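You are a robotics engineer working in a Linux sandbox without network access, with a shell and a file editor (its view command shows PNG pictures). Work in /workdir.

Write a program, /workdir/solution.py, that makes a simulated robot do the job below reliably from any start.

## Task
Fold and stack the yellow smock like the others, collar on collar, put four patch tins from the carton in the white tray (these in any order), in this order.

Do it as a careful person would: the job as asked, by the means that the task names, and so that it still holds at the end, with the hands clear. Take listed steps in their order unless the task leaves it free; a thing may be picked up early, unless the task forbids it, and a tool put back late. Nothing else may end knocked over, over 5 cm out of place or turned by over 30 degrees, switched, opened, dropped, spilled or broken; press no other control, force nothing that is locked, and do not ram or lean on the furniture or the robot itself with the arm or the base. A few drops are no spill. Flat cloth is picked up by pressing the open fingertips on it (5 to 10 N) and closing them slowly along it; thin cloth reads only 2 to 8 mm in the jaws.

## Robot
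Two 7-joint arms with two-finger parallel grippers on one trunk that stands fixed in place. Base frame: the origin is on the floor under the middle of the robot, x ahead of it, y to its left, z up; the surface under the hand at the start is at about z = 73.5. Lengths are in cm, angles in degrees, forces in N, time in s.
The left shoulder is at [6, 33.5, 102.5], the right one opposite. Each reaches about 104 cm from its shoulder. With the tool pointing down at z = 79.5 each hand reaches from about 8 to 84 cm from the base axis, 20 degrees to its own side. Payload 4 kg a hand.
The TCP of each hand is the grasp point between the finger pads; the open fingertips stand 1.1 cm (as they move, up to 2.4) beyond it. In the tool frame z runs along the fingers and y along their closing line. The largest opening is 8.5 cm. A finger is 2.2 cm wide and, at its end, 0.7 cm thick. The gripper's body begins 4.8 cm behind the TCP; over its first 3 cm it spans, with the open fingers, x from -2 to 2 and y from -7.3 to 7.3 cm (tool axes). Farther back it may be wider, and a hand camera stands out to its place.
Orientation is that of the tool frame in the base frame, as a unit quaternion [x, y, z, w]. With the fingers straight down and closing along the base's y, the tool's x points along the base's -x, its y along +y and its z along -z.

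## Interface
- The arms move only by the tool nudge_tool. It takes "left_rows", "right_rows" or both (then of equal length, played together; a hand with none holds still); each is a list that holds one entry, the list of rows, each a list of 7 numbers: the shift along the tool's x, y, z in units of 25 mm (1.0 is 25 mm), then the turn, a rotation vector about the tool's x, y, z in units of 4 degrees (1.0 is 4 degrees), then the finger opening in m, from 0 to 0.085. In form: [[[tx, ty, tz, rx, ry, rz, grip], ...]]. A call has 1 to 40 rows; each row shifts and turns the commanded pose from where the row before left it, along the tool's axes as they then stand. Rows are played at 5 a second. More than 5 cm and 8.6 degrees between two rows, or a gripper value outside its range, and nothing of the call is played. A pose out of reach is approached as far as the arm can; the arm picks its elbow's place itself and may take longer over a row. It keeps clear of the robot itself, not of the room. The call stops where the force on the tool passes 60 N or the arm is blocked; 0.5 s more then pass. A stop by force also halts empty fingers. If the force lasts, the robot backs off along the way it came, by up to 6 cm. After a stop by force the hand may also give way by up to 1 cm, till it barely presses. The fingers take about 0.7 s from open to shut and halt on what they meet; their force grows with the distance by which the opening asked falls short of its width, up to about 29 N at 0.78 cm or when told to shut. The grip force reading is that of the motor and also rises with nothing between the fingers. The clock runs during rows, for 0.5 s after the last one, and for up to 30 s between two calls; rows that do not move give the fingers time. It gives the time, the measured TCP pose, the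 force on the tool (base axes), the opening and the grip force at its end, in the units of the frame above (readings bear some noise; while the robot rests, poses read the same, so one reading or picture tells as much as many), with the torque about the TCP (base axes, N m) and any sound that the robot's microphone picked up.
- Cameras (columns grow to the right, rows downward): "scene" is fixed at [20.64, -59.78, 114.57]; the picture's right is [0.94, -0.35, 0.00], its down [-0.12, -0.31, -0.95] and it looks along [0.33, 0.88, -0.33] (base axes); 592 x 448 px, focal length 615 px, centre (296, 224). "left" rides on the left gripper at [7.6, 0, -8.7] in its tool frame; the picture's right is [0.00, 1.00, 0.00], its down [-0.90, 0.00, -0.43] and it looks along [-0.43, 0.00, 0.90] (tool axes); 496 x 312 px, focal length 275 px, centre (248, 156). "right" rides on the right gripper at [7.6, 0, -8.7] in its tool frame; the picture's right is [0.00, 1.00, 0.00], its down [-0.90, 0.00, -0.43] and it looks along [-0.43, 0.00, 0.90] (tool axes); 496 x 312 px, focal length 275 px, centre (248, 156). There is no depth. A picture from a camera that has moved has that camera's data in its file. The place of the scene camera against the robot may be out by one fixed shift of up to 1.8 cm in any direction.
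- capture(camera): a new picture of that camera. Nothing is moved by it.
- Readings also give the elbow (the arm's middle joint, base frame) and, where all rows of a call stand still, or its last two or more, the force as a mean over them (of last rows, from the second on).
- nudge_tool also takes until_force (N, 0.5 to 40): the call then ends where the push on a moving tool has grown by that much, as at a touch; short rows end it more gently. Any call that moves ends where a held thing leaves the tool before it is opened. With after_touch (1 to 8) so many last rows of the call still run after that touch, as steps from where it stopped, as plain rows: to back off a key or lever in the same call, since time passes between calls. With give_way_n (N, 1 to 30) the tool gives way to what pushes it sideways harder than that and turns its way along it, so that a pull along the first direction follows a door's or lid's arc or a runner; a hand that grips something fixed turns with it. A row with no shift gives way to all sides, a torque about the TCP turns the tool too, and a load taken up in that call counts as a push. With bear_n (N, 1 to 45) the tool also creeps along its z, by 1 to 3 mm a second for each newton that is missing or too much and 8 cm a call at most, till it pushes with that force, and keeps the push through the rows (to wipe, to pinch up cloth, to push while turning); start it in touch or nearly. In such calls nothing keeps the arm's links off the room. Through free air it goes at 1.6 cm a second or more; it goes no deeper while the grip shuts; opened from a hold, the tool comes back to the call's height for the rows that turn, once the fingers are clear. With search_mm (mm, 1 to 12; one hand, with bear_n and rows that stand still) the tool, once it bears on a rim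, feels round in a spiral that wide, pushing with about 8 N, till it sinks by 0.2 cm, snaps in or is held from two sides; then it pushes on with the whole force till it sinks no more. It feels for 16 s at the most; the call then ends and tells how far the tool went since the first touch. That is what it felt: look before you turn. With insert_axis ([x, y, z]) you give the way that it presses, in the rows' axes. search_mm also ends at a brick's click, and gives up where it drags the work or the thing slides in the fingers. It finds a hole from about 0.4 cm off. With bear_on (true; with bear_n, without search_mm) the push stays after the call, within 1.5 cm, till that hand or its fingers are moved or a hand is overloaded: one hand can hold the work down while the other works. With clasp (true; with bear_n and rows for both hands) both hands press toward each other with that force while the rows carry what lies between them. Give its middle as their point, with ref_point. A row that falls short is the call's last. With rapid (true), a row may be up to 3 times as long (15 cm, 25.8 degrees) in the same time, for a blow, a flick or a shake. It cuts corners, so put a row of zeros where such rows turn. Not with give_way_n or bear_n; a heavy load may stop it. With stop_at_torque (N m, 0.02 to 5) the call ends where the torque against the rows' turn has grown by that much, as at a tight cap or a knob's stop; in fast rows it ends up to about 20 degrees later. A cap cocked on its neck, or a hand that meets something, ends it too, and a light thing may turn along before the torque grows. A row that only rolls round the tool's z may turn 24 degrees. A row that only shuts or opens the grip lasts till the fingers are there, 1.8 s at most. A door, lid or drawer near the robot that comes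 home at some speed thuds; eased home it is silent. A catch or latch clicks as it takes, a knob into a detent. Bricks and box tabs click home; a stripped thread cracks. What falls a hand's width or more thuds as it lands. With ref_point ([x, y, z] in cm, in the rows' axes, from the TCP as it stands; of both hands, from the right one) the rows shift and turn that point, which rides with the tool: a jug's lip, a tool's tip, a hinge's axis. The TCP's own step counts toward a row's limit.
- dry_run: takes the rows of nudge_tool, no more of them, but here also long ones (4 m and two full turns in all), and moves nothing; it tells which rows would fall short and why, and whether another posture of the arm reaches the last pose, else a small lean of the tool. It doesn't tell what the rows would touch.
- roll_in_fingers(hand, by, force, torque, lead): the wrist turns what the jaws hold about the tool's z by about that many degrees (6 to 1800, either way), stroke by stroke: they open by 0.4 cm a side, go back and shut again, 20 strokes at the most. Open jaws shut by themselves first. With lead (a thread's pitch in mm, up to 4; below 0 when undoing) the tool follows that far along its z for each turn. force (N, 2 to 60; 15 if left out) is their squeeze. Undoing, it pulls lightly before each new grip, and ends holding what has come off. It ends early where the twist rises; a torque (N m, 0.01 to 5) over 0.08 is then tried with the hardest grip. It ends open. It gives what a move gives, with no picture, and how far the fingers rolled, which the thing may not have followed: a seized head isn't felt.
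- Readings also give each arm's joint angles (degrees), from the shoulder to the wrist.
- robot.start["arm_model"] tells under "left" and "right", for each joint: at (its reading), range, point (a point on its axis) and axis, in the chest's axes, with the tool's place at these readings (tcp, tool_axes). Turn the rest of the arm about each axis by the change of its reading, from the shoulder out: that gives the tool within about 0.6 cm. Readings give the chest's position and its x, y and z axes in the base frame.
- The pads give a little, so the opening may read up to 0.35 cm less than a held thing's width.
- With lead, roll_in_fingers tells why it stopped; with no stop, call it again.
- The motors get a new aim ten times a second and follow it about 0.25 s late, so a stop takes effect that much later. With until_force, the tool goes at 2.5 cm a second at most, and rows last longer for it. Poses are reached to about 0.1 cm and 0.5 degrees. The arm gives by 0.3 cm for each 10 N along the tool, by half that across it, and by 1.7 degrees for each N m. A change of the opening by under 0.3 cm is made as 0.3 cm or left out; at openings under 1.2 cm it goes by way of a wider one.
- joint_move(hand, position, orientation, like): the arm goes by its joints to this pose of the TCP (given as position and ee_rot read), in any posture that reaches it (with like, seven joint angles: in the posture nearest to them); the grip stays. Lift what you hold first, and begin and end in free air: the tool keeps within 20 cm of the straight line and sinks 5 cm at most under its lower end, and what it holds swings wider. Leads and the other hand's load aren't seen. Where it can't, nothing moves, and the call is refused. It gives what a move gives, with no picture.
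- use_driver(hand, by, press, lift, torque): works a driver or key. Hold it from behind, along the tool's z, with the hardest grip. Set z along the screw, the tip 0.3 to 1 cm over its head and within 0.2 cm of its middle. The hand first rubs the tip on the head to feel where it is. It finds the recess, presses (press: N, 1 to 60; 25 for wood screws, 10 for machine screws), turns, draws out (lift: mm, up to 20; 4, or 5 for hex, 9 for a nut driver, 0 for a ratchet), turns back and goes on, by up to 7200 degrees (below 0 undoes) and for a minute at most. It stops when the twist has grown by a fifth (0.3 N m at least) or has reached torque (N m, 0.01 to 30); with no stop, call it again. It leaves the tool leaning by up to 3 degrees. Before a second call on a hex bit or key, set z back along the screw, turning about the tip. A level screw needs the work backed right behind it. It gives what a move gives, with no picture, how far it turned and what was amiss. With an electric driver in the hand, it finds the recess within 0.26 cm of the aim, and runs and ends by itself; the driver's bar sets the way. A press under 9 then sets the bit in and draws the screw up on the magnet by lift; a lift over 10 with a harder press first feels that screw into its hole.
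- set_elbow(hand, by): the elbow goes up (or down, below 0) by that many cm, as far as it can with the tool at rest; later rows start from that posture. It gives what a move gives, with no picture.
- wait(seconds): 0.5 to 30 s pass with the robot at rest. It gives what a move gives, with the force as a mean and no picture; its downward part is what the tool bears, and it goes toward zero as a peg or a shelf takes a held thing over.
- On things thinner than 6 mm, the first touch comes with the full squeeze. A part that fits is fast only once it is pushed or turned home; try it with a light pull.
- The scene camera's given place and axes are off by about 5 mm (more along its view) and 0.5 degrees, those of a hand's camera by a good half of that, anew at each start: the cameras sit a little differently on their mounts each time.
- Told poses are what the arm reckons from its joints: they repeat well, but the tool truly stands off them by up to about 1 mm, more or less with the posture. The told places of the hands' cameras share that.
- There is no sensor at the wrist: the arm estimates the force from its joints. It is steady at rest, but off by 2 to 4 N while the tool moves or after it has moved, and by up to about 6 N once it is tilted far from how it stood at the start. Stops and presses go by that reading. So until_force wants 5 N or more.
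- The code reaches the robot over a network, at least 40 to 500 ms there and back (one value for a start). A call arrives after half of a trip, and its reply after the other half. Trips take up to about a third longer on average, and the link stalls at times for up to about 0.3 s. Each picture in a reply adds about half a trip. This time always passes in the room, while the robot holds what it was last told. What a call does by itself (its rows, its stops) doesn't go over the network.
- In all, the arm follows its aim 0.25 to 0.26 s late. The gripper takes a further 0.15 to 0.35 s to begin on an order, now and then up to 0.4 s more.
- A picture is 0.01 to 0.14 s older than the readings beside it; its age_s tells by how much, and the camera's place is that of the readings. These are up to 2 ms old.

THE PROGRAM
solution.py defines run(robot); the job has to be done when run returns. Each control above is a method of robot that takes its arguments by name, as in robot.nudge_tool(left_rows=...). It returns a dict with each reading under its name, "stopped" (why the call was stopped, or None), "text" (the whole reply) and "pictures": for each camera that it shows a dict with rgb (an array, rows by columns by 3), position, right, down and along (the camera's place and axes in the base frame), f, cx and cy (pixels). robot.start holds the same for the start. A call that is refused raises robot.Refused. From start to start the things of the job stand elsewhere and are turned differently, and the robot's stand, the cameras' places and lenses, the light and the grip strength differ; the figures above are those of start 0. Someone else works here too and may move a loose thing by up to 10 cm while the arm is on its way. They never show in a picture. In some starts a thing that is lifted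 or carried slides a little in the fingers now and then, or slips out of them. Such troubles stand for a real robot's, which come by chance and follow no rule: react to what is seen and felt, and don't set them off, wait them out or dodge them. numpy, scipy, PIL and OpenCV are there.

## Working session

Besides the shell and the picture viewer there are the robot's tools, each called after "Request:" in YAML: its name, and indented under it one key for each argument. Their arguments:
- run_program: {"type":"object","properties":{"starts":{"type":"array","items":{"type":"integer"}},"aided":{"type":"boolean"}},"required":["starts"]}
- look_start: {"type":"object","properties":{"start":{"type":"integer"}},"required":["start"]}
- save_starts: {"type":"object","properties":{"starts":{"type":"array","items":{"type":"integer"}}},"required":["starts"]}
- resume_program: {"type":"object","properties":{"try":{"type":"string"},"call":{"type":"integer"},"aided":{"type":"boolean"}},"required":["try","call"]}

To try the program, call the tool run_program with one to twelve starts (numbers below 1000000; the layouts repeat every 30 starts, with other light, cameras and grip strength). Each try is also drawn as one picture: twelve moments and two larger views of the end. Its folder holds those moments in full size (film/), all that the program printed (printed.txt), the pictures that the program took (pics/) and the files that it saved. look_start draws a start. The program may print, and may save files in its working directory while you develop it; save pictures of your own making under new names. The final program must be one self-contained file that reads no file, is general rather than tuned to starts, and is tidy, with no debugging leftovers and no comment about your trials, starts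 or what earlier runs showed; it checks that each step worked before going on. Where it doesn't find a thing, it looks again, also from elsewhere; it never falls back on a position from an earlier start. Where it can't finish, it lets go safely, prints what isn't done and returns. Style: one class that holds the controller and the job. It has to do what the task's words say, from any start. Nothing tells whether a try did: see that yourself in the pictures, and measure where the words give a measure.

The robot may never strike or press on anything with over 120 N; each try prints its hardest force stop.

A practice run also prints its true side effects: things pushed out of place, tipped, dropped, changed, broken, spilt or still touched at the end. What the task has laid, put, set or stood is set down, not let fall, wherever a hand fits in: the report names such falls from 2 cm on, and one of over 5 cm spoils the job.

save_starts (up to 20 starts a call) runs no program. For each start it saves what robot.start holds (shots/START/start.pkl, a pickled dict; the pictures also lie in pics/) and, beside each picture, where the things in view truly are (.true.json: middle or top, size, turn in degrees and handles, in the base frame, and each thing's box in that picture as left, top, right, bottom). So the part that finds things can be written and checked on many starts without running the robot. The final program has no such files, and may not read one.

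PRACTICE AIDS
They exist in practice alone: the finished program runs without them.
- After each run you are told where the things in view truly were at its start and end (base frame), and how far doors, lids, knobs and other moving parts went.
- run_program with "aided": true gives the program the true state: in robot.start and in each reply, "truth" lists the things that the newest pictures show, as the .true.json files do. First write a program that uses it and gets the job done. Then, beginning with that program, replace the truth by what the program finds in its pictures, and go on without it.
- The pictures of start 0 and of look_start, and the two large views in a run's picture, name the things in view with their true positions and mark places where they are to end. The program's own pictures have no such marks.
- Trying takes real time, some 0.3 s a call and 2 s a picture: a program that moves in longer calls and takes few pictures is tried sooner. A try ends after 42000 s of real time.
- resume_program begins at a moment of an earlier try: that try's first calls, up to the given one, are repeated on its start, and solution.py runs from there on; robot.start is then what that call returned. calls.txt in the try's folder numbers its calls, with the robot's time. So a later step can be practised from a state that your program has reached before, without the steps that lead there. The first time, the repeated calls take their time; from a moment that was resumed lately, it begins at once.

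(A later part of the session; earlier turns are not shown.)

```bash
cd /workdir; sed -n 1,460p dev/main.py
```

```text
"""Fold the smock, stack it on its pile, then move four tins from the carton to the tray."""
import math
from collections import namedtuple

import cv2
import numpy as np
from scipy import ndimage
from scipy.optimize import least_squares, minimize
from scipy.spatial import cKDTree
from scipy.spatial.transform import Rotation as Rot

HANDS = ("left", "right")
SIDE = {"left": 1, "right": -1}
TABLE = 73.5
WIDE = 8.5
WRIST = 31.0
FLOOR = TABLE + 0.4
TINS, TIN_RADIUS, TIN_HEIGHT = 4, 2.5, 2.6
TRAY_INSIDE, TRAY_TOP = np.array([8.1, 7.1]), TABLE + 3
CARRY = 4.0

# The table is mapped from above on a grid of CELL cm.
CELL = 0.25
GRID = np.dstack(np.meshgrid(np.arange(12, 100, CELL), np.arange(-65, 85, CELL), indexing="ij"))

# How a tin can lie: the lid's tilt, the height of the tin's middle, how many headings to look for and how far
# to trust a match; then, for taking it, the fingertips' height, the hand's lean and the width between the jaws.
Lie = namedtuple("Lie", "tilt middle headings trust tips lean width")
FLAT = Lie(0, 1.3, 1, 1.0, 0.6, 20, 2 * TIN_RADIUS)
STACKED = Lie(0, 3.9, 1, 0.9, 3.2, 20, 2 * TIN_RADIUS)
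LEANING = Lie(45, 2.6, 10, 0.83, 1.3, 0, 2 * TIN_RADIUS)
EDGEWISE = Lie(90, 2.3, 18, 1.0, 3.0, 0, TIN_HEIGHT)
UPTURNED = Lie(180, 1.3, 1, 1.0, 0.6, -25, 2 * TIN_RADIUS)
Tin = namedtuple("Tin", "xy lie toward")

# Rings of points on a tin: radius, height over its middle, whether they face along its axis, and the area that
# each point stands for, which is negative where the lid's colour must not show.
CIRCLE = np.array([[math.cos(angle), math.sin(angle), 0] for angle in np.radians(range(0, 360, 12))])
RINGS = [(1.0, 1.3, 1, 0.22), (1.8, 1.3, 1, 0.2), (2.3, 1.3, 1, 0.25), (3.1, 1.0, 1, -0.15),
         (2.5, 1.05, 0, 0.22), (2.5, 0.65, 0, 0.22), (2.5, -0.2, 0, -0.15)]
POINTS = np.vstack([CIRCLE * radius + [0, 0, height] for radius, height, _, _ in RINGS])
NORMALS = np.vstack([CIRCLE * (1 - axial) + [0, 0, axial] for _, _, axial, _ in RINGS])
AREAS = np.repeat([area for *_, area in RINGS], len(CIRCLE))


class Failure(Exception):
    """A step could not be done."""


def unit(angle):
    return np.array([math.cos(math.radians(angle)), math.sin(math.radians(angle))])


def heading(vector):
    return math.degrees(math.atan2(vector[1], vector[0]))


def wrap(angle):
    return (angle + 180) % 360 - 180


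def lean(angle, toward):
    """The rotation that swings downward fingertips by an angle toward a heading."""
    return Rot.from_rotvec(np.r_[unit(toward - 90), 0] * math.radians(angle))


def tool(yaw, angle=0.0, toward=0.0):
    """Fingers down, closing across the heading yaw, and leaning if asked."""
    return lean(angle, toward) * Rot.from_euler("z", yaw, degrees=True) * Rot.from_quat([0, 1, 0, 0])


def tip_length(opening):
    """How far the fingertips stand beyond the TCP."""
    return math.sqrt(32.66 - (opening / 2 - 0.55) ** 2) - 3.29


def tips_at(xy, z, rot, opening=0.6):
    """TCP position that has the fingertips over xy with their lowest corner at z."""
    axes = rot.as_matrix()
    corner = abs(axes[2, 0]) * 1.1 + abs(axes[2, 1]) * (opening / 2 + 0.7)
    return np.array([xy[0], xy[1], z + corner]) - axes[:, 2] * tip_length(opening)


class Frame:
    """A place and heading on the table: u runs along the heading, v to its left."""

    def __init__(self, origin, angle):
        self.origin, self.angle = np.array(origin, float), float(angle)
        self.axes = np.array([unit(angle), unit(angle + 90)])

    def world(self, uv):
        return self.origin + np.asarray(uv) @ self.axes

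    def local(self, xy):
        return (np.asarray(xy) - self.origin) @ self.axes.T


class Job:
    def __init__(self, robot):
        self.robot = robot
        self.state = robot.start
        self.model = robot.start["arm_model"]
        self.chest = np.array(robot.start["chest position"])
        self.grip = {hand: WIDE for hand in HANDS}
        self.pile = None

    # ---------------------------------------------------------------- arms

    def position(self, hand):
        return np.array(self.state[hand + "_position"])

    def rotation(self, hand):
        return Rot.from_quat(self.state[hand + "_ee_rot"])

    def tips(self, hand):
        """Where the shut fingertips would be, as pose() takes them."""
        return self.position(hand) - tips_at([0, 0], 0, self.rotation(hand))

    def forward(self, hand, joints):
        """TCP, tool axes, and a point and the axis of each joint, at these joint angles."""
        model = self.model[hand]
        turn, shift, points, axes = np.eye(3), self.chest.copy(), [], []
        steps = Rot.from_rotvec(np.array(model["axis"]) * np.radians(joints - model["at"])[:, None]).as_matrix()
        for point, axis, step in zip(np.array(model["point"]), np.array(model["axis"]), steps):
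            points.append(turn @ point + shift)
            axes.append(turn @ axis)
            shift, turn = shift + turn @ (point - step @ point), turn @ step
        return turn @ model["tcp"] + shift, turn @ np.array(model["tool_axes"]).T, np.array(points), np.array(axes)

    def posture(self, hand, position, rot, swing=0.0):
        """Joint angles for a pose, the elbow up and swung outward by swing."""
        low, high = np.array(self.model[hand]["range"]).T + [[3], [-3]]
        bearing = heading(position[:2] - self.model[hand]["point"][1][:2])
        roll = wrap(SIDE[hand] * (bearing - heading(rot.apply([1, 0, 0]))))
        joints = np.array([-SIDE[hand] * bearing - swing, 35, -1.5 * swing, 80, 0, 60, np.clip(roll, -165, 165)])
        ease = np.array([0.05, 1, 1, 1, 1, 1, 1])
        for _ in range(80):
            tcp, axes, points, spins = self.forward(hand, joints)
            miss = np.r_[position - tcp, 30 * (rot * Rot.from_matrix(axes).inv()).as_rotvec()]
            if np.abs(miss).max() < 0.03:
                break
            slope = np.vstack([np.cross(spins, tcp - points).T, 30 * spins.T]) * ease
            change = ease * np.degrees(slope.T @ np.linalg.solve(slope @ slope.T + 4 * np.eye(6), miss))
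            joints = np.clip(joints + change * min(1, 15 / np.abs(change).max()), low, high)
        return joints

    def pose(self, hand, tips, rot, toward=None):
        """The pose that has the shut fingertips at a place, leaning further only as the arm's reach needs."""
        shoulder = self.chest + self.model[hand]["point"][1]
        toward = heading(tips - shoulder) if toward is None else toward
        for angle in sorted(range(-55, 56), key=abs):
            leaning = lean(angle, toward) * rot
            position = tips_at(tips, tips[2], leaning)
            if 29 <= np.linalg.norm(position - leaning.apply([0, 0, WRIST]) - shoulder) <= 71:
                return position, leaning
        raise Failure("a place is out of the %s hand's reach" % hand)

    def jump(self, hand, position, rot, swing=0.0):
        """Go to a pose by the joints, which also settles the arm's posture."""
        position = np.array(position, float)
        for tried in (swing, swing + 20, swing - 20):
            try:
                self.state = self.robot.joint_move(hand=hand, position=position.tolist(), orientation=rot.as_quat().tolist(),
                                                   like=self.posture(hand, position, rot, tried).tolist())
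            except self.robot.Refused:
                continue
            if np.linalg.norm(self.position(hand) - position) < 1.5:
                return
        if not self.move({hand: [(position, rot)]}):
            raise Failure("the %s hand cannot get to its place" % hand)

    def go(self, hand, position, rot):
        """Go through free air to a pose: straight where the wrist need not turn far, else by the joints."""
        if (rot * self.rotation(hand).inv()).magnitude() > 2 or not self.move({hand: [(position, rot)]}):
            self.jump(hand, position, rot)

    def rise(self, by):
        """Lift both hands, then open them wide."""
        self.move({hand: [self.pose(hand, self.tips(hand) + [0, 0, by], self.rotation(hand)), (None, None, WIDE)]
                   for hand in HANDS})

    def rows(self, ways, step, turn):
        """Rows that take the hands together through waypoints (position, rotation, opening; None keeps)."""
        now = {hand: (self.position(hand), self.rotation(hand), self.grip[hand]) for hand in ways}
        rows = {hand: [] for hand in ways}
        for goals in zip(*ways.values()):
            legs, count = {}, 1
            for hand, goal in zip(ways, goals):
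                (p0, r0, _), goal = now[hand], tuple(goal) + (None,) * (3 - len(goal))
                now[hand] = p1, r1, opening = tuple(old if new is None else new for old, new in zip(now[hand], goal))
                legs[hand] = shift, spin, _, _ = np.subtract(p1, p0), (r0.inv() * r1).as_rotvec(), r0, opening
                count = max(count, math.ceil(np.linalg.norm(shift) / step - 0.01),
                            math.ceil(math.degrees(np.linalg.norm(spin)) / turn))
            for hand, (shift, spin, r0, opening) in legs.items():
                for i in range(count):
                    along = (r0 * Rot.from_rotvec(spin * i / count)).inv().apply(shift / count)
                    rows[hand].append(np.r_[along / 2.5, np.degrees(spin) / count / 4, opening / 100].tolist())
        return rows

    def move(self, ways, step=4.5, turn=8.0, **options):
        """Play waypoints; tells whether the hands got to the last one."""
        rows = self.rows(ways, step, turn)
        for first in range(0, len(next(iter(rows.values()))), 40):
            part = {hand + "_rows": [rows[hand][first:first + 40]] for hand in rows}
            self.state = self.robot.nudge_tool(**part, **options)
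            for hand in rows:
                self.grip[hand] = round(part[hand + "_rows"][0][-1][6] * 100, 3)
            if self.state["stopped"] or "out of reach" in self.state["text"]:
                return False
        return True

    # ---------------------------------------------------------------- seeing

    def picture(self, camera):
        return self.robot.capture(camera=camera)["pictures"][camera]

    @staticmethod
    def balanced(picture):
        """The picture's colours with the grey table made neutral."""
        rgb = cv2.GaussianBlur(picture["rgb"].astype(np.float32), (0, 0), 0.7) + 3
        plain = (rgb.min(2) > 0.7 * rgb.max(2)) & (rgb.max(2) > 55)
        if plain.mean() < 0.02:
            return rgb
        return rgb / np.median((rgb / rgb.mean(2, keepdims=True))[plain], axis=0)

    @staticmethod
    def unhidden(picture):
        """The part of a hand camera's picture that the open fingers leave free."""
        free = np.ones(picture["rgb"].shape[:2], np.float32)
        finger = np.array([[-0.325, 0.15], [-0.43, 0.15], [-0.58, 0.24], [-0.75, 0.42], [-1, 0.48], [-1, 0.7],
                           [-0.43, 0.7], [-0.325, 0.33]])
        for side in (1, -1):
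            corners = finger * [side, 1] * picture["f"] + [picture["cx"], picture["cy"]]
            cv2.fillPoly(free, [corners.round().astype(np.int32)], 0)
        return free

    @staticmethod
    def pixels(picture, points):
        """Columns and rows at which a picture shows these points."""
        rays = points - picture["position"]
        depth = np.maximum(rays @ picture["along"], 1e-3)
        return [(picture[middle] - 0.5 + picture["f"] * (rays @ picture[axis]) / depth).astype(np.float32)
                for middle, axis in (("cx", "right"), ("cy", "down"))]

    def top_view(self, pictures, z):
        """Colours of the plane at height z on the grid, each cell from the picture that sees it most steeply."""
        colours, best = np.ones(GRID.shape[:2] + (3,), np.float32), np.zeros(GRID.shape[:2])
        plane = np.insert(GRID, 2, z, axis=2)
        for picture in pictures:
            cols, rows = self.pixels(picture, plane)
            seen = cv2.remap(self.unhidden(picture), cols, rows, cv2.INTER_LINEAR) > 0.99
            steep = seen * (picture["position"][2] - z) / np.linalg.norm(plane - picture["position"], axis=2)
            better = steep > best
            colours[better] = cv2.remap(self.balanced(picture), cols, rows, cv2.INTER_LINEAR)[better]
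            best = np.maximum(best, steep)
        return colours, best > 0

    @staticmethod
    def yellow(colours):
        red, green, blue = np.moveaxis(colours, -1, 0)
        return (green - blue > 0.25 * red) & (green - blue > 0.55 * (red - blue)) & (red > 0.9 * green)

    def cloths(self, pictures, z):
        """Masks of the yellow cloths that are wholly in sight on the plane at z, largest first."""
        colours, seen = self.top_view(pictures, z)
        mask = ndimage.binary_fill_holes(ndimage.binary_closing(self.yellow(colours), iterations=2))
        labels, count = ndimage.label(ndimage.binary_opening(mask, iterations=2))
        parts = [part for part in (labels == i for i in range(1, count + 1)) if part.sum() * CELL ** 2 > 150]
        whole = [part for part in parts if seen[ndimage.binary_dilation(part, iterations=2) & ~part].mean() > 0.96]
        return sorted(whole, key=np.sum, reverse=True)

    @staticmethod
    def outline(mask):
        contours, _ = cv2.findContours(mask.astype(np.uint8), cv2.RETR_EXTERNAL, cv2.CHAIN_APPROX_NONE)
        cols, rows = max(contours, key=len)[:, 0].T
        return ndimage.gaussian_filter1d(GRID[rows, cols], 1.5, axis=0, mode="wrap")

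    def mirror_frame(self, mask, angles):
        """The cloth's axis of symmetry, sought among these headings."""
        edge, middle = self.outline(mask), GRID[mask].mean(0)
        tree = cKDTree(edge)

        def frame(fit):
            return Frame(middle + unit(fit[0] + 90) * fit[1], fit[0])

        def gaps(fit):
            return tree.query(frame(fit).world(frame(fit).local(edge[::2]) * [1, -1]))[0]

        first = min(angles, key=lambda angle: gaps([angle, 0]).mean())
        return frame(least_squares(gaps, [first, 0], loss="soft_l1", f_scale=0.4, diff_step=None, x_scale=[2, 1]).x)

    @staticmethod
    def span(points, axis, low, high):
        """Typical least and greatest coordinate along axis, over a band of the other coordinate."""
        bands = [points[np.abs(points[:, 1 - axis] - at) < 0.3, axis] for at in np.linspace(low, high, 12)]
        bands = [band for band in bands if len(band)]
        if not bands:
            raise Failure("the cloth is not where it should be")
        return np.median([band.min() for band in bands]), np.median([band.max() for band in bands])

    def logo(self, picture, near, z):
        """Direction in which the camera sees the middle of the dark oval nearest to a place, or None."""
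        rgb = self.balanced(picture)
        cloth = self.yellow(rgb)
        inside = ndimage.binary_fill_holes(ndimage.binary_closing(cloth, iterations=3))
        red = rgb[..., 0]
        ink = inside & (red < 0.75 * cv2.medianBlur(np.clip(red, 0, 255).astype(np.uint8), 21))
        ovals = ndimage.binary_opening(ndimage.binary_fill_holes(ndimage.binary_dilation(ink)), iterations=6)
        labels, count = ndimage.label(ovals)
        found = []
        for i in range(1, count + 1):
            rays = self.rays(picture, *np.nonzero(labels == i))
            spots = picture["position"][:2] + rays[:, :2] * (z - picture["position"][2]) / rays[:, 2:]
            area = cv2.contourArea(cv2.convexHull(spots.astype(np.float32)))
            if 30 < area < 140:
                found.append(cv2.fitEllipse(cv2.convexHull(spots.astype(np.float32)))[0])
        found = [spot for spot in found if np.linalg.norm(np.subtract(spot, near)) < 12]
        return np.r_[found[0], z] - picture["position"] if len(found) == 1 else None

    @staticmethod
    def rays(picture, rows, cols):
        return (picture["along"] + np.outer(cols + 0.5 - picture["cx"], picture["right"]) / picture["f"]
                + np.outer(rows + 0.5 - picture["cy"], picture["down"]) / picture["f"])

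    def teal(self, picture):
        """1 where a picture shows a tin's teal lid, -1 where it shows something else, 0 behind the fingers."""
        red, green, blue = np.moveaxis(self.balanced(picture), -1, 0)
        teal = np.clip((green / red - 1.03) / 0.12, 0, 1) * (green > 0.85 * blue) * (picture["rgb"].max(2) < 215)
        teal[ndimage.binary_erosion(ndimage.binary_fill_holes(teal > 0.3))] = 1
        return (2 * teal - 1) * self.unhidden(picture)

    def lid_match(self, views, middles, tilt, toward):
        """For tins at these middles, the area of lid that the views bear out, less the area that they deny."""
        axes, match = lean(-tilt, toward).as_matrix(), 0
        for picture, teal in views:
            sights = picture["position"] - middles
            facing = np.maximum(sights @ axes @ NORMALS.T, 0) / np.linalg.norm(sights, axis=1, keepdims=True)
            shown = cv2.remap(teal, *self.pixels(picture, middles[:, None] + POINTS @ axes.T), cv2.INTER_LINEAR)
            match = match + (facing * np.where(AREAS > 0, shown, np.maximum(shown, 0))) @ AREAS
        return match

    def fit_lid(self, views, spots, lie):
        """How well the best tin that lies in this way, near one of the spots, matches the views; and that tin."""
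        middles, headings = np.insert(spots, 2, FLOOR + lie.middle, axis=1), np.arange(0, 360, 360 / lie.headings)
        matches = np.array([self.lid_match(views, middles, lie.tilt, toward) for toward in headings])
        turn, index = np.unravel_index(matches.argmax(), matches.shape)
        first = np.r_[middles[index], headings[turn]]
        best = minimize(lambda fit: (fit[2] - first[2]) ** 2 - self.lid_match(views, fit[None, :3], lie.tilt, fit[3])[0],
                        first, method="Nelder-Mead",
                        options={"initial_simplex": first + np.eye(5, 4) * [0.3, 0.3, 0.3, 8], "xatol": 0.3, "fatol": 0.01})
        return -best.fun * lie.trust, Tin(best.x[:2], lie, best.x[3])

    def find_lids(self, pictures, lies):
        """The tins whose lids show, the clearest first; each one found is blanked out of the views."""
        views, tins = [(picture, self.teal(picture)) for picture in pictures], []
        plane = np.insert(GRID[::2, ::2], 2, FLOOR + TIN_HEIGHT, axis=2)
        while len(tins) < TINS:
            lids = sum(cv2.remap(teal, *self.pixels(picture, plane), cv2.INTER_LINEAR) > 0.5 for picture, teal in views)
            spots = plane[ndimage.binary_dilation(lids, iterations=3), :2]
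            match, tin = max((self.fit_lid(views, spots, lie) for lie in lies if len(spots)),
                             key=lambda fit: fit[0], default=(0, None))
            if match < 2:
                break
            tins.append(tin)
            hull = lean(-tin.lie.tilt, tin.toward).apply(np.vstack([CIRCLE * 2.9 + [0, 0, z] for z in (-1.5, 1.7)]))
            for picture, teal in views:
                corners = np.column_stack(self.pixels(picture, hull + np.r_[tin.xy, FLOOR + tin.lie.middle]))
                cv2.fillConvexPoly(teal, cv2.convexHull(corners.round().astype(np.int32)), 0)
        return tins

    def find_upturned(self, pictures, tins):
        """A further tin that lies on its lid, found by the round edge of its bare bottom; as a list of one or none."""
        total, count = 0, 0.7
        for picture in pictures:
            colours, seen = self.top_view([picture], FLOOR + TIN_HEIGHT - 0.2)
            slope = np.dstack(np.gradient(cv2.GaussianBlur(np.log(colours.sum(2)), (0, 0), 0.7)))
            slope /= np.linalg.norm(slope, axis=2, keepdims=True) + 0.015
            roundness = np.mean([ndimage.shift(np.abs(slope @ [x, y]) - np.abs(slope @ [-y, x]),
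                                               np.array([x, y]) * -2.45 / CELL, order=1) for x, y, _ in CIRCLE], axis=0)
            seen = ndimage.binary_erosion(seen & ~ndimage.binary_fill_holes(self.yellow(colours)), iterations=11)
            total, count = total + ndimage.maximum_filter(roundness, 3) * seen, count + seen
        for tin in tins:
            total[np.linalg.norm(GRID - tin.xy, axis=2) < 4] = 0
        match = total / count
        return [Tin(GRID[match == match.max()].mean(0), UPTURNED, 0)] if match.max() > 0.33 else []

    def find_tins(self, pictures):
        tins = self.find_lids(pictures, (FLAT, STACKED, LEANING, EDGEWISE))
        return tins + self.find_upturned(pictures, tins) if len(tins) < TINS else tins

    def find_tray(self, pictures):
        """The frame of the tray, found by its rim, which is whiter than the table on all four sides; or None."""
        colours, seen = self.top_view(pictures, TRAY_TOP)
        light = np.log(np.where(seen, colours[..., 2], np.nan))
        widened = cv2.dilate(light, np.ones((3, 3)))
        along = np.linspace(-0.8, 0.8, 12)
        sides = np.array([np.roll(np.c_[np.full(12, sign), along], axis, 1) for axis in (0, 1) for sign in (1, -1)])
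        rim = sides * (TRAY_INSIDE + 0.2)

        def score(middles, angle, rough=False):
            def level(image, points):
                cells = (middles[:, None, None] + points @ Frame([0, 0], angle).axes - GRID[0, 0]) / CELL
                return ndimage.map_coordinates(image, np.moveaxis(cells, -1, 0), order=1, cval=np.nan)

            steps = level(widened if rough else light, rim) - level(light, rim + np.trunc(sides) * (0.9 + rough * CELL))
            count = np.isfinite(steps).sum(2)
            contrast = np.nansum(np.clip(steps, -0.5, 0.5), 2) / np.where(count > 4, count, np.inf)
            return (contrast.min(1) + contrast.mean(1)) / 2

        middles = GRID[::3, ::3][seen[::3, ::3]]
        scores = np.array([score(middles, angle, rough=True) for angle in range(0, 180, 5)])
        fits = []
        for turn, index in zip(*np.unravel_index(np.argsort(-scores.ravel())[:6], scores.shape)):
            first = np.r_[middles[index], 5 * turn]
            fits.append(minimize(lambda fit: -score(fit[None, :2], fit[2])[0], first, method="Nelder-Mead",
                                 options={"initial_simplex": first + np.eye(4, 3, -1) * [0.3, 0.3, 2]}))
        best = min(fits, key=lambda fit: fit.fun)
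        return Frame(best.x[:2], best.x[2]) if best.fun < -0.2 else None

    def look(self, hand, x, y, z=110.0):
        """A picture from straight above a place."""
        self.go(hand, *self.pose(hand, np.array([x, y, z - 2.4]), tool(180, np.interp(x, [40, 60], [5, 22]))))
        return self.picture(hand)

    def looks(self, hand, rounds):
        """Look from one round of places after another, giving all the pictures so far after each."""
        pictures = []
        for places in rounds:
            places = sorted(places, key=lambda place: np.linalg.norm(self.position(hand)[:2] - place[:2]))
            pictures += [self.look(hand, *place) for place in places]
            yield pictures

    def search(self, what, find, hand, rounds):
        """Look on till the pictures show the thing."""
        for pictures in self.looks(hand, rounds):
            found = find(pictures)
            if found is not None:
                return found
        raise Failure("%s is not in sight" % what)

    def see_smock(self, y, least):
        """The mask of the smock on the table, which covers at least that area, looked for at y first."""
        def find(pictures):
            return next((mask for mask in self.cloths(pictures, TABLE + 0.7) if mask.sum() * CELL ** 2 > least
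                         and not (self.pile and np.linalg.norm(GRID[mask].mean(0) - self.pile.world([12, 0])) < 18)), None)

        return self.search("the smock", find, "right", [[(40, across), (60, across)] for across in (y, -32, 2)])

    def see_pile(self, near, z, offsets):
        """The mask of the garment that lies at height z near a place, looked at from the offsets given."""
        def find(pictures):
            return next((mask for mask in self.cloths(pictures, z) if np.linalg.norm(GRID[mask].mean(0) - near) < 18), None)

        rounds = [[(near[0] + dx, near[1] + dy, 113) for dx, dy in places]
                  for places in (offsets, [(0, 12), (0, -12)], [(14, 0)])]
        return self.search("the pile", find, "left", rounds)

    def measure_smock(self, y):
        """Learn the outline of the smock as it lies open; its frame runs from the hem's middle to the collar."""
        self.mask = self.see_smock(y, 1200)
```

```bash
cd /workdir; sed -n 460,920p dev/main.py
```

```text
        self.mask = self.see_smock(y, 1200)
        frame = self.mirror_frame(self.mask, range(0, 180, 2))
        cells = frame.local(GRID[self.mask])
        if cells[np.abs(cells[:, 1]) > 0.9 * cells[:, 1].max(), 0].mean() < 0:
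            frame, cells = Frame(frame.origin, wrap(frame.angle + 180)), -cells
        self.smock = Frame(frame.world([self.span(cells, 0, -12, 12)[0], 0]), frame.angle)
        self.body = self.smock.local(GRID[self.mask])
        self.shape = self.smock.local(self.outline(self.mask))
        self.length = self.body[:, 0].max()
        self.sleeve, self.hem = self.body[:, 1].max(), self.span(self.body, 1, 2, 8)[1]

    def track_smock(self, guess):
        """Look at the smock again and fit the part of its outline that is still unfolded."""
        self.rise(8)
        self.go("left", np.r_[self.pile.world([16, 0]), 113], tool(180, 5))
        middle = guess.world([self.length / 2, 0])
        self.mask = self.see_smock(middle[1], 750)
        tree = cKDTree(self.outline(self.mask))
        fits = [least_squares(lambda fit: tree.query(Frame(fit[:2], fit[2]).world(self.shape))[0],
                              np.r_[origin + guess.axes[1] * off, guess.angle], loss="soft_l1", f_scale=0.3)
                for origin in (guess.origin, guess.origin + GRID[self.mask].mean(0) - middle) for off in (-4, 0, 4)]
        best = min(fits, key=lambda fit: fit.cost)
        if best.fun.mean() > 1.5:
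            raise Failure("the smock lies rumpled")
        self.smock = Frame(best.x[:2], wrap(best.x[2]))

    def smock_unmoved(self):
        """Whether the hands, hovering over the smock, see its edges where they were."""
        colours, seen = self.top_view([self.picture(hand) for hand in HANDS], TABLE + 0.9)
        depth = ndimage.distance_transform_edt(self.mask) + ndimage.distance_transform_edt(~self.mask)
        beside_edges = seen & (np.abs(depth * CELL - 1.6) < 0.3)
        return (self.yellow(colours) == self.mask)[beside_edges].mean() > 0.88

    def measure_pile(self, near):
        """The top garment of the pile; its frame runs from the middle of its fold to the collar."""
        mask = self.see_pile(near, self.pile_top - 0.5, [(4, -2)])
        middle, _, angle = cv2.minAreaRect(GRID[mask].astype(np.float32))

        def fullness(frame):
            along, across = frame.local(GRID[mask]).T
            return (along > along.max() - 2).sum() / np.ptp(across)

        frame = min((Frame(middle, angle + quarter) for quarter in (0, 90, 180, 270)), key=fullness)
        cells = frame.local(GRID[mask])
        fold, (right, left) = self.span(cells, 0, -8, 8)[0], self.span(cells, 1, -8, 6)
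        self.pile = Frame(frame.world([fold, (left + right) / 2]), wrap(frame.angle))
        self.pile_size = np.array([cells[:, 0].max() - fold, left - right]) + CELL

    def find_pile(self):
        """Find the pile, take its height from two sights of the badge on top, and measure it."""
        def find(pictures):
            cloth = ndimage.binary_fill_holes(self.yellow(self.top_view(pictures, TABLE + 0.6)[0]))
            depth = ndimage.distance_transform_edt(cloth & ~ndimage.binary_dilation(self.mask, iterations=12)) * CELL
            return GRID[depth > depth.max() - 1.5].mean(0) if depth.max() > 7 else None

        x, y = middle = self.search("the pile", find, "left", [[(42, 36, 112)], [(42, 18), (42, 54)], [(60, 36)]])
        self.pile_top = TABLE + 7
        for ahead in (10, 4):
            views = [self.look("left", x + ahead, y + side) for side in (9, -11)]
            rays = [self.logo(view, middle, TABLE + 6) for view in views]
            if all(ray is not None for ray in rays):
                reach = np.linalg.lstsq(np.c_[rays[0], -rays[1]], views[1]["position"] - views[0]["position"], rcond=None)[0]
                *middle, self.pile_top = views[0]["position"] + reach[0] * rays[0]
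                break
        self.measure_pile(np.array(middle))

    def survey(self):
        """Bring both arms into their working posture, then find and measure the smock and its pile."""
        self.move({hand: [(np.r_[self.position(hand)[:2], 108],)] for hand in HANDS})
        self.jump("left", (42, 36, 112), tool(180, 5))
        self.jump("right", (40, -12, 110), tool(180, 5))
        self.measure_smock(-12)
        y = self.smock.world([self.length / 2, 0])[1]
        if abs(y + 12) > 3:
            self.measure_smock(y)
        self.find_pile()

    # ---------------------------------------------------------------- cloth

    def holds_cloth(self):
        return all(self.state[hand + "_opening"] > 0.08 for hand in HANDS)

    def pinch(self, spots, rots, surface, opening, force, swing=0.0):
        """Press the open fingertips of both hands on the cloth and close them along it; tells whether both hold it."""
        def above(height):
            return {hand: [(tips_at(spots[hand], surface + height, rots[hand], opening), rots[hand], opening)]
                    for hand in HANDS}

        for hand, elbow in (("right", swing), ("left", 0.0)):
            self.jump(hand, *self.pose(hand, np.r_[spots[hand], TABLE + 14], rots[hand]), elbow)
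        if not self.smock_unmoved() or not self.move(above(1.3)):
            return False
        self.move(above(-0.6), step=0.5, until_force=5)
        self.move({hand: [(None, None, opening / 2), (None, None, 0)] for hand in HANDS}, bear_n=force)
        if not self.holds_cloth():
            self.release(np.zeros(2), opening)
        return self.grip["left"] == 0

    def carry(self, rots, stations, step=2.5):
        """Take the held cloth through stations: (turn since the pinch, each hand's fingertips)."""
        while stations:
            ways = {hand: [self.pose(hand, tips[hand], Rot.from_euler("z", turn, degrees=True) * rots[hand])
                           for turn, tips in stations] for hand in HANDS}
            if self.move(ways, step=step):
                return
            if self.state["stopped"]:
                raise Failure("a hand was stopped while it held the smock")
            gaps = [sum(np.linalg.norm(self.tips(hand) - tips[hand]) for hand in HANDS) for _, tips in stations]
            stations = stations[np.argmin(gaps) + 1:]

    def release(self, away, opening=3.0, rise=4.0):
        self.move({hand: [(None, None, opening), self.pose(hand, self.tips(hand) + np.r_[away, rise], self.rotation(hand))]
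                   for hand in HANDS})

    def fold_side(self, side, v, drags):
        """Lift the crease at v till the side hangs from it, then draw it down outward so that the side goes under.

        The left hand takes the crease at the hem and the right one at the shoulder; drags tells how far outward
        each of them ends. A smock whose collar points at the robot is lifted whole and turned round on the way.
        Gives where the smock should lie afterwards, or None if it was not picked up.
        """
        start = base = self.smock
        turning = abs(start.angle) > 90
        if turning:
            base = Frame([25.5, max(-33, start.world([self.length / 2, 0])[1] - 20) + v + drags.mean()], 0)
        shoulder = self.span(self.body, 0, side * v - 0.5, side * v + 0.5)[1]
        ends = np.array([[2.5, side * (v + 0.25)], [shoulder - 2.8, side * (v - 0.25)]])
        spots = dict(zip(HANDS, start.world(ends)))
        far = max(HANDS, key=lambda hand: spots[hand][0])
        ahead = heading(spots[far] - start.world(ends.mean(0)))
        rots = {"left": tool(180 + start.angle), "right": tool(180 + ahead)}
        rots[far] = lean(15, ahead) * rots[far]
        rots = {hand: self.pose(hand, np.r_[spots[hand], TABLE], rots[hand], ahead)[1] for hand in HANDS}

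        def station(frame, outward, heights):
            places = frame.world(ends + np.outer(np.broadcast_to(outward, 2), [0, side]))
            return frame.angle - start.angle, dict(zip(HANDS, np.c_[places, TABLE + np.broadcast_to(heights, 2)]))

        sleeve, hem, pulls = self.sleeve - v, self.hem - v, np.maximum(drags, 2.5)
        lifted = station(base, -sleeve - 7 + np.array([3 * turning, 0]), [hem + 4.5, sleeve + 1.5])
        lay = [station(base, drags - pulls + 4 - sleeve, [hem + 1.5, sleeve - 3]),
               station(base, drags - pulls / 2 - 4, [5.5, 8]),
               station(base, drags - 2, [2.6, 3.3]), station(base, drags, 0.9)]
        rightmost = min(tips["right"][1] for _, tips in [lifted] + lay)
        if not self.pinch(spots, rots, TABLE + 0.2, 4.0, 7, float(np.clip(-2 * (rightmost + 6), 0, 32))):
            return None
        way = [station(start, -1, 3)]
        if turning:
            middle, hang = ends.mean(0), self.sleeve + v
            first = np.array([45, start.world(middle - [0, side * 12])[1]])
            last = np.array([43, base.world(middle - [0, side * hang])[1]])
            for part in np.linspace(0, 1, 9):
                turned = Frame([0, 0], start.angle + -start.angle % 360 * part)
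                way.append(station(Frame(first + (last - first) * part - turned.world(middle), turned.angle), 0, hang + 2.5))
            self.carry(rots, way, 4)
            way = [station(base, -inward * hang, [height * hang - 6.5, height * hang])
                   for inward, height in ((0.82, 0.9), (0.55, 0.72), (0.42, 0.6))]
        self.carry(rots, way + [lifted], 3)
        self.carry(rots, lay)
        self.release(side * base.axes[1] * 2)
        return Frame(base.world([0, side * (drags.mean() + 1)]), base.angle)

    def tuck(self, side, v, drags):
        """Fold one side under at v, again if it shows or bulges; gives its edge at the hem and the shoulder."""
        self.shape = self.shape[side * self.shape[:, 1] < v - 2]
        for leeway in (0, 0.5, 1.5):
            laid = self.fold_side(side, v, drags)
            self.track_smock(laid or self.smock)
            cells = self.smock.local(GRID[self.mask]) * [1, side]
            edges = np.array([self.span(cells, 1, u, u + 8)[1] for u in range(2, 35, 8)])
            if laid and (edges - v - leeway < [3.5, 2.5, 1.7, 1.5, 1.5]).all():
                return edges[[0, -1]]
            drags = np.minimum(drags, 2) if laid else drags
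        raise Failure("a side of the smock does not stay folded")

    def fold(self):
        """Fold both sides under, to a strip a little narrower than the pile, as its ends widen when it hangs.

        The second fold rolls the first one outward, by half its drag and at the shoulder by 2 cm more. So the
        first is made deeper, and the drags of the second bring its edge to where it belongs.
        """
        self.survey()
        half = (self.pile_size[1] - 1.4) / 2
        side, drag = (-1, 4.0) if abs(self.smock.angle) > 90 else (1, 6.5)
        edges = self.tuck(side, half - 2.0, np.full(2, drag))
        drags = 2 * (half + np.array([0.2, -0.4]) - edges - [0.3, 2.0])
        self.tuck(-side, half + 0.1, np.clip(drags, [0, -2], [5, 3]))

    def lay_on_pile(self):
        """Lift the strip by its middle, so that it hangs in half, and draw it down onto the pile.

        Tells whether it was picked up.
        """
        pile, cells = self.pile, self.smock.local(GRID[self.mask])
        hem, chest = (np.array([u + 4, np.mean(self.span(cells, 1, u, u + 8))]) for u in (3, 30))
        frame = Frame(self.smock.world(hem - (chest - hem) * hem[0] / (chest - hem)[0]), self.smock.angle + heading(chest - hem))
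        u = self.length - self.pile_size[0] - 0.9
        right, left = self.span(frame.local(GRID[self.mask]), 1, u - 4, u + 4)
        across = {"left": left - 4, "right": right + 4}
        spots = {hand: frame.world([u, across[hand]]) for hand in HANDS}
        rots = {"left": tool(frame.angle - 90, 12, frame.angle - 90), "right": tool(frame.angle - 90, 18, frame.angle + 90)}
        rots = {hand: self.pose(hand, np.r_[spots[hand], TABLE], rots[hand], frame.angle - 90)[1] for hand in HANDS}
        ridge, slack = WIDE / 2 - 0.3, 2.5
        hang = u - ridge

        def lifted(height):
            return 0, {hand: np.r_[spots[hand], height] for hand in HANDS}

        def over(along, height, nearer=0.0):
            return pile.angle - frame.angle, {hand: np.r_[pile.world([along, across[hand] - SIDE[hand] * nearer / 2]),
                                                          self.pile_top + height] for hand in HANDS}

        if not self.pinch(spots, rots, TABLE + 0.6, WIDE, 10):
            return False
        self.carry(rots, [lifted(TABLE + 8)], 3.3)
        if not self.holds_cloth():
            self.carry(rots, [lifted(TABLE + 1.5)])
            self.release(np.zeros(2), 6.0)
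            return False
        self.carry(rots, [lifted(self.pile_top + hang), over(37, hang + 0.5, slack), over(32, hang - 2, slack)], 3.3)
        if not self.holds_cloth():
            raise Failure("the smock slipped out of a hand")
        self.carry(rots, [over(24, hang - 3, slack), over(16, hang - 6, slack), over(ridge + 6, 9.5, slack)])
        self.carry(rots, [over(ridge + 1.5, 4.5), over(ridge - 0.7, 2.2)])
        self.release(-pile.axes[0] * 1.5, 4.0, 6.0)
        return True

    def stack(self):
        """Fold the strip in half onto the pile, and see how its edges lie on the pile's."""
        for _ in range(3):
            self.measure_pile(self.pile.world([12, 0]))
            if self.lay_on_pile():
                break
            self.track_smock(self.smock)
        else:
            raise Failure("the folded smock cannot be picked up")
        self.rise(8)
        self.go("right", np.array([38, -48, 105]), tool(180, 5))
        cells = self.pile.local(GRID[self.see_pile(self.pile.world([12, 0]), self.pile_top + 2.3, [(5, 11), (5, -11)])])
        length, width = self.pile_size
        offs = np.r_[cells.min(0), cells.max(0)] - [0, -width / 2, length, width / 2]
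        off = np.abs(np.r_[offs, offs[2:] - offs[:2]]).max()
        if off > 8:
            raise Failure("the smock does not lie on the pile")
        if off > 3.5:
            print("The smock is on the pile, but not neatly: it is %.1f cm out." % off)

    # ---------------------------------------------------------------- tins

    @staticmethod
    def beyond_wall(points, tray):
        """How far points lie outside the middle of the tray's wall; negative inside."""
        return (np.abs(tray.local(points)) - TRAY_INSIDE - 0.2).max(-1)

    def room(self, middle, yaw, opening, others, tray):
        """The least gap that the fingers around a tin keep from other tins and, on its side, from the tray's walls."""
        corners = Frame(middle, yaw).world([[u, side * (opening / 2 + out)] for u in (-1.7, 0, 1.1)
                                            for side in (1, -1) for out in (0, 1.1)])
        walls = (np.sign(self.beyond_wall(middle, tray)) * self.beyond_wall(corners, tray)).min() - 0.2
        return min([walls] + [np.linalg.norm(corners - other, axis=1).min() - TIN_RADIUS for other in others])

    def bearing(self, place):
        """The heading from the left shoulder to a place."""
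        return heading(place - self.model["left"]["point"][1][:2])

    def free_place(self, tray, others, margin):
        """Where in the tray the held tin goes, and the hand's heading there.

        It goes as far into a corner as leaves the margin; the far corners come first, so that no tin is carried
        over another.
        """
        def gap(spot):
            return min([-self.beyond_wall(spot, tray) - 0.2 - TIN_RADIUS]
                       + [np.linalg.norm(spot - other) - 2 * TIN_RADIUS for other in others])

        def merit(choice):
            return (min(gap(choice[0]), self.room(*choice, 5.6, others, tray), margin) * 10
                    + np.abs(tray.local(choice[0])).prod() ** 0.5 + np.linalg.norm(choice[0] - start) / 15)

        start, yaws = self.position("left")[:2], self.bearing(tray.origin) + np.arange(-50, 51, 10)
        spots = [tray.world([u, v]) for u in np.arange(-4.8, 4.9, 0.3) for v in np.arange(-3.9, 4, 0.3)]
        choices = [(spot, yaw) for spot in spots if gap(spot) > 0.3 for yaw in yaws]
        if not choices:
            raise Failure("there is no room in the tray")
        return max(choices, key=merit)

    @staticmethod
    def over_tin(place, rot, height):
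        """The hand's pose around a tin at a place, with the fingertips that high over the tray's floor."""
        return tips_at(place - 0.6 * rot.apply([0, 0, 1])[:2], FLOOR + height, rot, 2 * TIN_RADIUS), rot

    def holds_tin(self):
        return self.grip["left"] < 2 * TIN_RADIUS and 0.2 < self.state["left_opening"] - self.grip["left"] < 1.4

    def nearest_turn(self, tin, offset):
        """The heading at an offset from a tin's axis, or its opposite, whichever points away from the shoulder."""
        outward = self.bearing(tin.xy)
        return outward + (tin.toward + offset - outward + 90) % 180 - 90

    def look_at_face(self, tin):
        """A slanting picture of a tipped tin, which shows whether its lid or its bottom faces the robot."""
        axis = self.nearest_turn(tin, 0)
        rot = tool(180 + self.nearest_turn(tin, 90), 15, axis)
        self.go("left", *self.pose("left", np.r_[tin.xy - 16 * unit(axis), 91], rot))
        return self.picture("left")

    def see_tins(self, places):
        """The tins and the tray, looked for at these places first, then all around till none is missing."""
        first = [(min(x, 65), y, 104) for i, (x, y) in enumerate(places)
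                 if all(abs(y - earlier[1]) > 12 for earlier in places[:i])]
        rounds = [first, [(60, 58, 108), (66, 20, 108)], [(78, 50, 104), (78, 20, 104), (52, 0, 108), (48, 66, 108)]]
        for pictures in self.looks("left", rounds):
            tins, tray = self.find_tins(pictures), self.find_tray(pictures)
            if tray and len(tins) == TINS:
                break
        if not tray:
            raise Failure("the tray is not in sight")
        faces = [self.look_at_face(tin) for tin in tins if tin.lie.tilt]
        return self.find_tins(pictures + faces) if faces else tins, tray

    def take_tin(self, tin, others, tray):
        """Pick up a tin and lift it just clear of the rims; tells whether it is held."""
        xy, lie, opening = tin.xy, tin.lie, 7.0
        outward = self.bearing(xy)
        if lie in (LEANING, EDGEWISE):
            yaw = self.nearest_turn(tin, 90 * (lie == EDGEWISE))
        else:
            yaw = max(outward + np.arange(-90, 91, 5),
                      key=lambda yaw: min(self.room(xy, yaw, opening, others, tray), 2.0) - abs(yaw - outward) / 200)
        if self.room(xy, yaw, opening, others, tray) < 0.3 or lie == EDGEWISE:
            opening = 6.1
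        clear = self.room(xy, yaw, opening, [], tray) > 0
        rot = self.pose("left", np.r_[xy, FLOOR + 11], tool(180 + yaw, lie.lean, yaw))[1]
        self.go("left", *self.over_tin(xy, rot, 11))
        if lie == FLAT:
            close = [lid.xy for lid in self.find_lids([self.picture("left")], [FLAT]) if np.linalg.norm(lid.xy - xy) < 1.5]
            if not close:
                return False
            xy = close[0]
        self.move({"left": [(*self.over_tin(xy, rot, lie.tips + CARRY), opening)]})
        # Jaws that stay too wide have a rim in them too; a higher grip passes over the carton's.
        for height, spare in ((lie.tips, 0.15), (lie.tips + 0.5, 0.6 if clear else 0.15)):
            goal = self.over_tin(xy, rot, height)
            self.move({"left": [goal]}, step=0.8, until_force=8)
            if self.position("left")[2] > goal[0][2] + 0.7:
                break
            self.move({"left": [(None, None, lie.width - 0.7)] * 2})
            if -0.4 < self.state["left_opening"] - lie.width < spare:
                break
            self.move({"left": [(None, None, opening)]})
        self.move({"left": [self.over_tin(xy, rot, height + CARRY)]}, step=2.5)
        return self.holds_tin()

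    def let_go(self):
        self.move({"left": [(None, None, self.state["left_opening"] + 0.7)] * 2})

    def put_tin(self, tray, others, margin):
        """Carry the held tin low over the table and set it down in the tray, unless something is in its way there."""
        place, yaw = self.free_place(tray, others, margin)
        rot, height = tool(180 + yaw, FLAT.lean, yaw), FLAT.tips + CARRY
        self.move({"left": [self.over_tin(place, rot, height)]}, step=2.5)
        if self.holds_tin():
            goal = self.over_tin(place, rot, FLAT.tips - 0.1)
            self.move({"left": [goal]}, step=0.6, until_force=6)
            if self.position("left")[2] < goal[0][2] + 1.4:
                self.let_go()
            else:
                self.move({"left": [self.over_tin(place, rot, height)]}, step=2.5)

    def set_aside(self, tin, others):
        """Set the held tin down on the table that the smock has left free, tipped so that it settles toward lid up."""
        place = max((self.pile.world([12, 0]) + offset for offset in ([15, -34], [25, -38], [15, -44])),
                    key=lambda spot: min([9] + [np.linalg.norm(spot - other) for other in others]))
        outward, lid_side = self.bearing(place), np.sign(self.rotation("left").apply([0, 1, 0])[:2] @ unit(tin.toward))
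        level = tool(180 + outward, max(tin.lie.lean, 0), outward)
        tipped = {EDGEWISE: tool(170 + 90 * lid_side, 45, -10), UPTURNED: tool(170, 65, -10)}.get(tin.lie, level)
        self.move({"left": [self.over_tin(place, level, tin.lie.tips + CARRY + 0.5), self.over_tin(place, tipped, 4.5)]},
                  step=2.5)
        if self.holds_tin():
            self.move({"left": [self.over_tin(self.tips("left")[:2], self.rotation("left"), 0)]}, step=0.4, until_force=5)
            self.let_go()
            self.move({"left": [(self.position("left") - self.rotation("left").apply([0, 0, 5]),)]}, step=1.0)

    def move_tin(self, tin, others, tray, margin):
        """Bring a tin into the tray or, if it lies askew or finds no room, aside; tells whether it went as planned."""
        level = tin.lie.tilt == 0 and abs(self.beyond_wall(tin.xy, tray)) > 2
        taken = self.take_tin(tin, others, tray)
        if taken and level:
            self.put_tin(tray, others, margin)
        left_over = self.holds_tin()
        if left_over:
            self.set_aside(tin, others)
        self.move({"left": [(self.position("left") + [0, 0, 16],), (None, None, WIDE)]}, step=2.5)
        if left_over:
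            self.jump("left", np.r_[self.position("left")[:2], 104], tool(180, 20))
        return taken and not (level and left_over)

    def fill_tray(self):
        """Move tins till four are seen lid up in the tray: any that have fallen askew first, then the nearest."""
        places, troubles = [(65, 50), (65, 25)], []

        def tries(tin):
            return sum(np.linalg.norm(tin.xy - xy) < 2 for xy in troubles)

        for moves_left in range(5 * TINS, -1, -1):
            tins, tray = self.see_tins(places)
            waiting = [tin for tin in tins if tin.lie != FLAT or self.beyond_wall(tin.xy, tray) > -2]
            tin = min(waiting, default=None, key=lambda tin: (
                tries(tin) // 2, tin.lie == FLAT, -tin.lie.middle, np.linalg.norm(tin.xy - tray.origin)))
            if tin is None or tries(tin) > 3 or not moves_left:
                break
            if not self.move_tin(tin, [other.xy for other in tins if other is not tin], tray, 0.7 + 0.2 * len(troubles)):
                troubles.append(tin.xy)
            places = [tray.origin] + [tin.xy for tin in waiting] + [self.tips("left")[:2]]
        if len(tins) < TINS:
            raise Failure("a tin is not in sight")
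        if any(self.beyond_wall(tin.xy, tray) > -1 for tin in waiting):
            raise Failure("a tin cannot be brought into the tray")
        if waiting:
            print("Four tins are in the tray, but not all of them lie flat.")

    # ---------------------------------------------------------------- the job

    def withdraw(self):
        """Set down whatever the hands still hold, and lift them clear."""
        holding = [hand for hand in HANDS if self.state[hand + "_opening"] > self.grip[hand] + 0.08 and self.grip[hand] < 5]
        if holding:
            self.move({hand: [(tips_at(self.tips(hand), TABLE + 1, self.rotation(hand)),)] for hand in holding}, until_force=8)
            self.move({hand: [(None, None, 5.7)] * 2 for hand in holding})
        for hand in HANDS:
            self.move({hand: [(np.r_[self.position(hand)[:2], max(self.position(hand)[2], 100)],)]})

    def run(self):
        steps = [("folding the smock", self.fold), ("stacking it on the pile", self.stack),
                 ("putting four tins in the tray", self.fill_tray)]
        try:
            while steps:
                steps[0][1]()
                steps.pop(0)
        except (Failure, self.robot.Refused) as reason:
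            print("Stopped because %s. Not done: %s." % (reason, ", ".join(name for name, _ in steps)))
        self.withdraw()


def run(robot):
    Job(robot).run()
```

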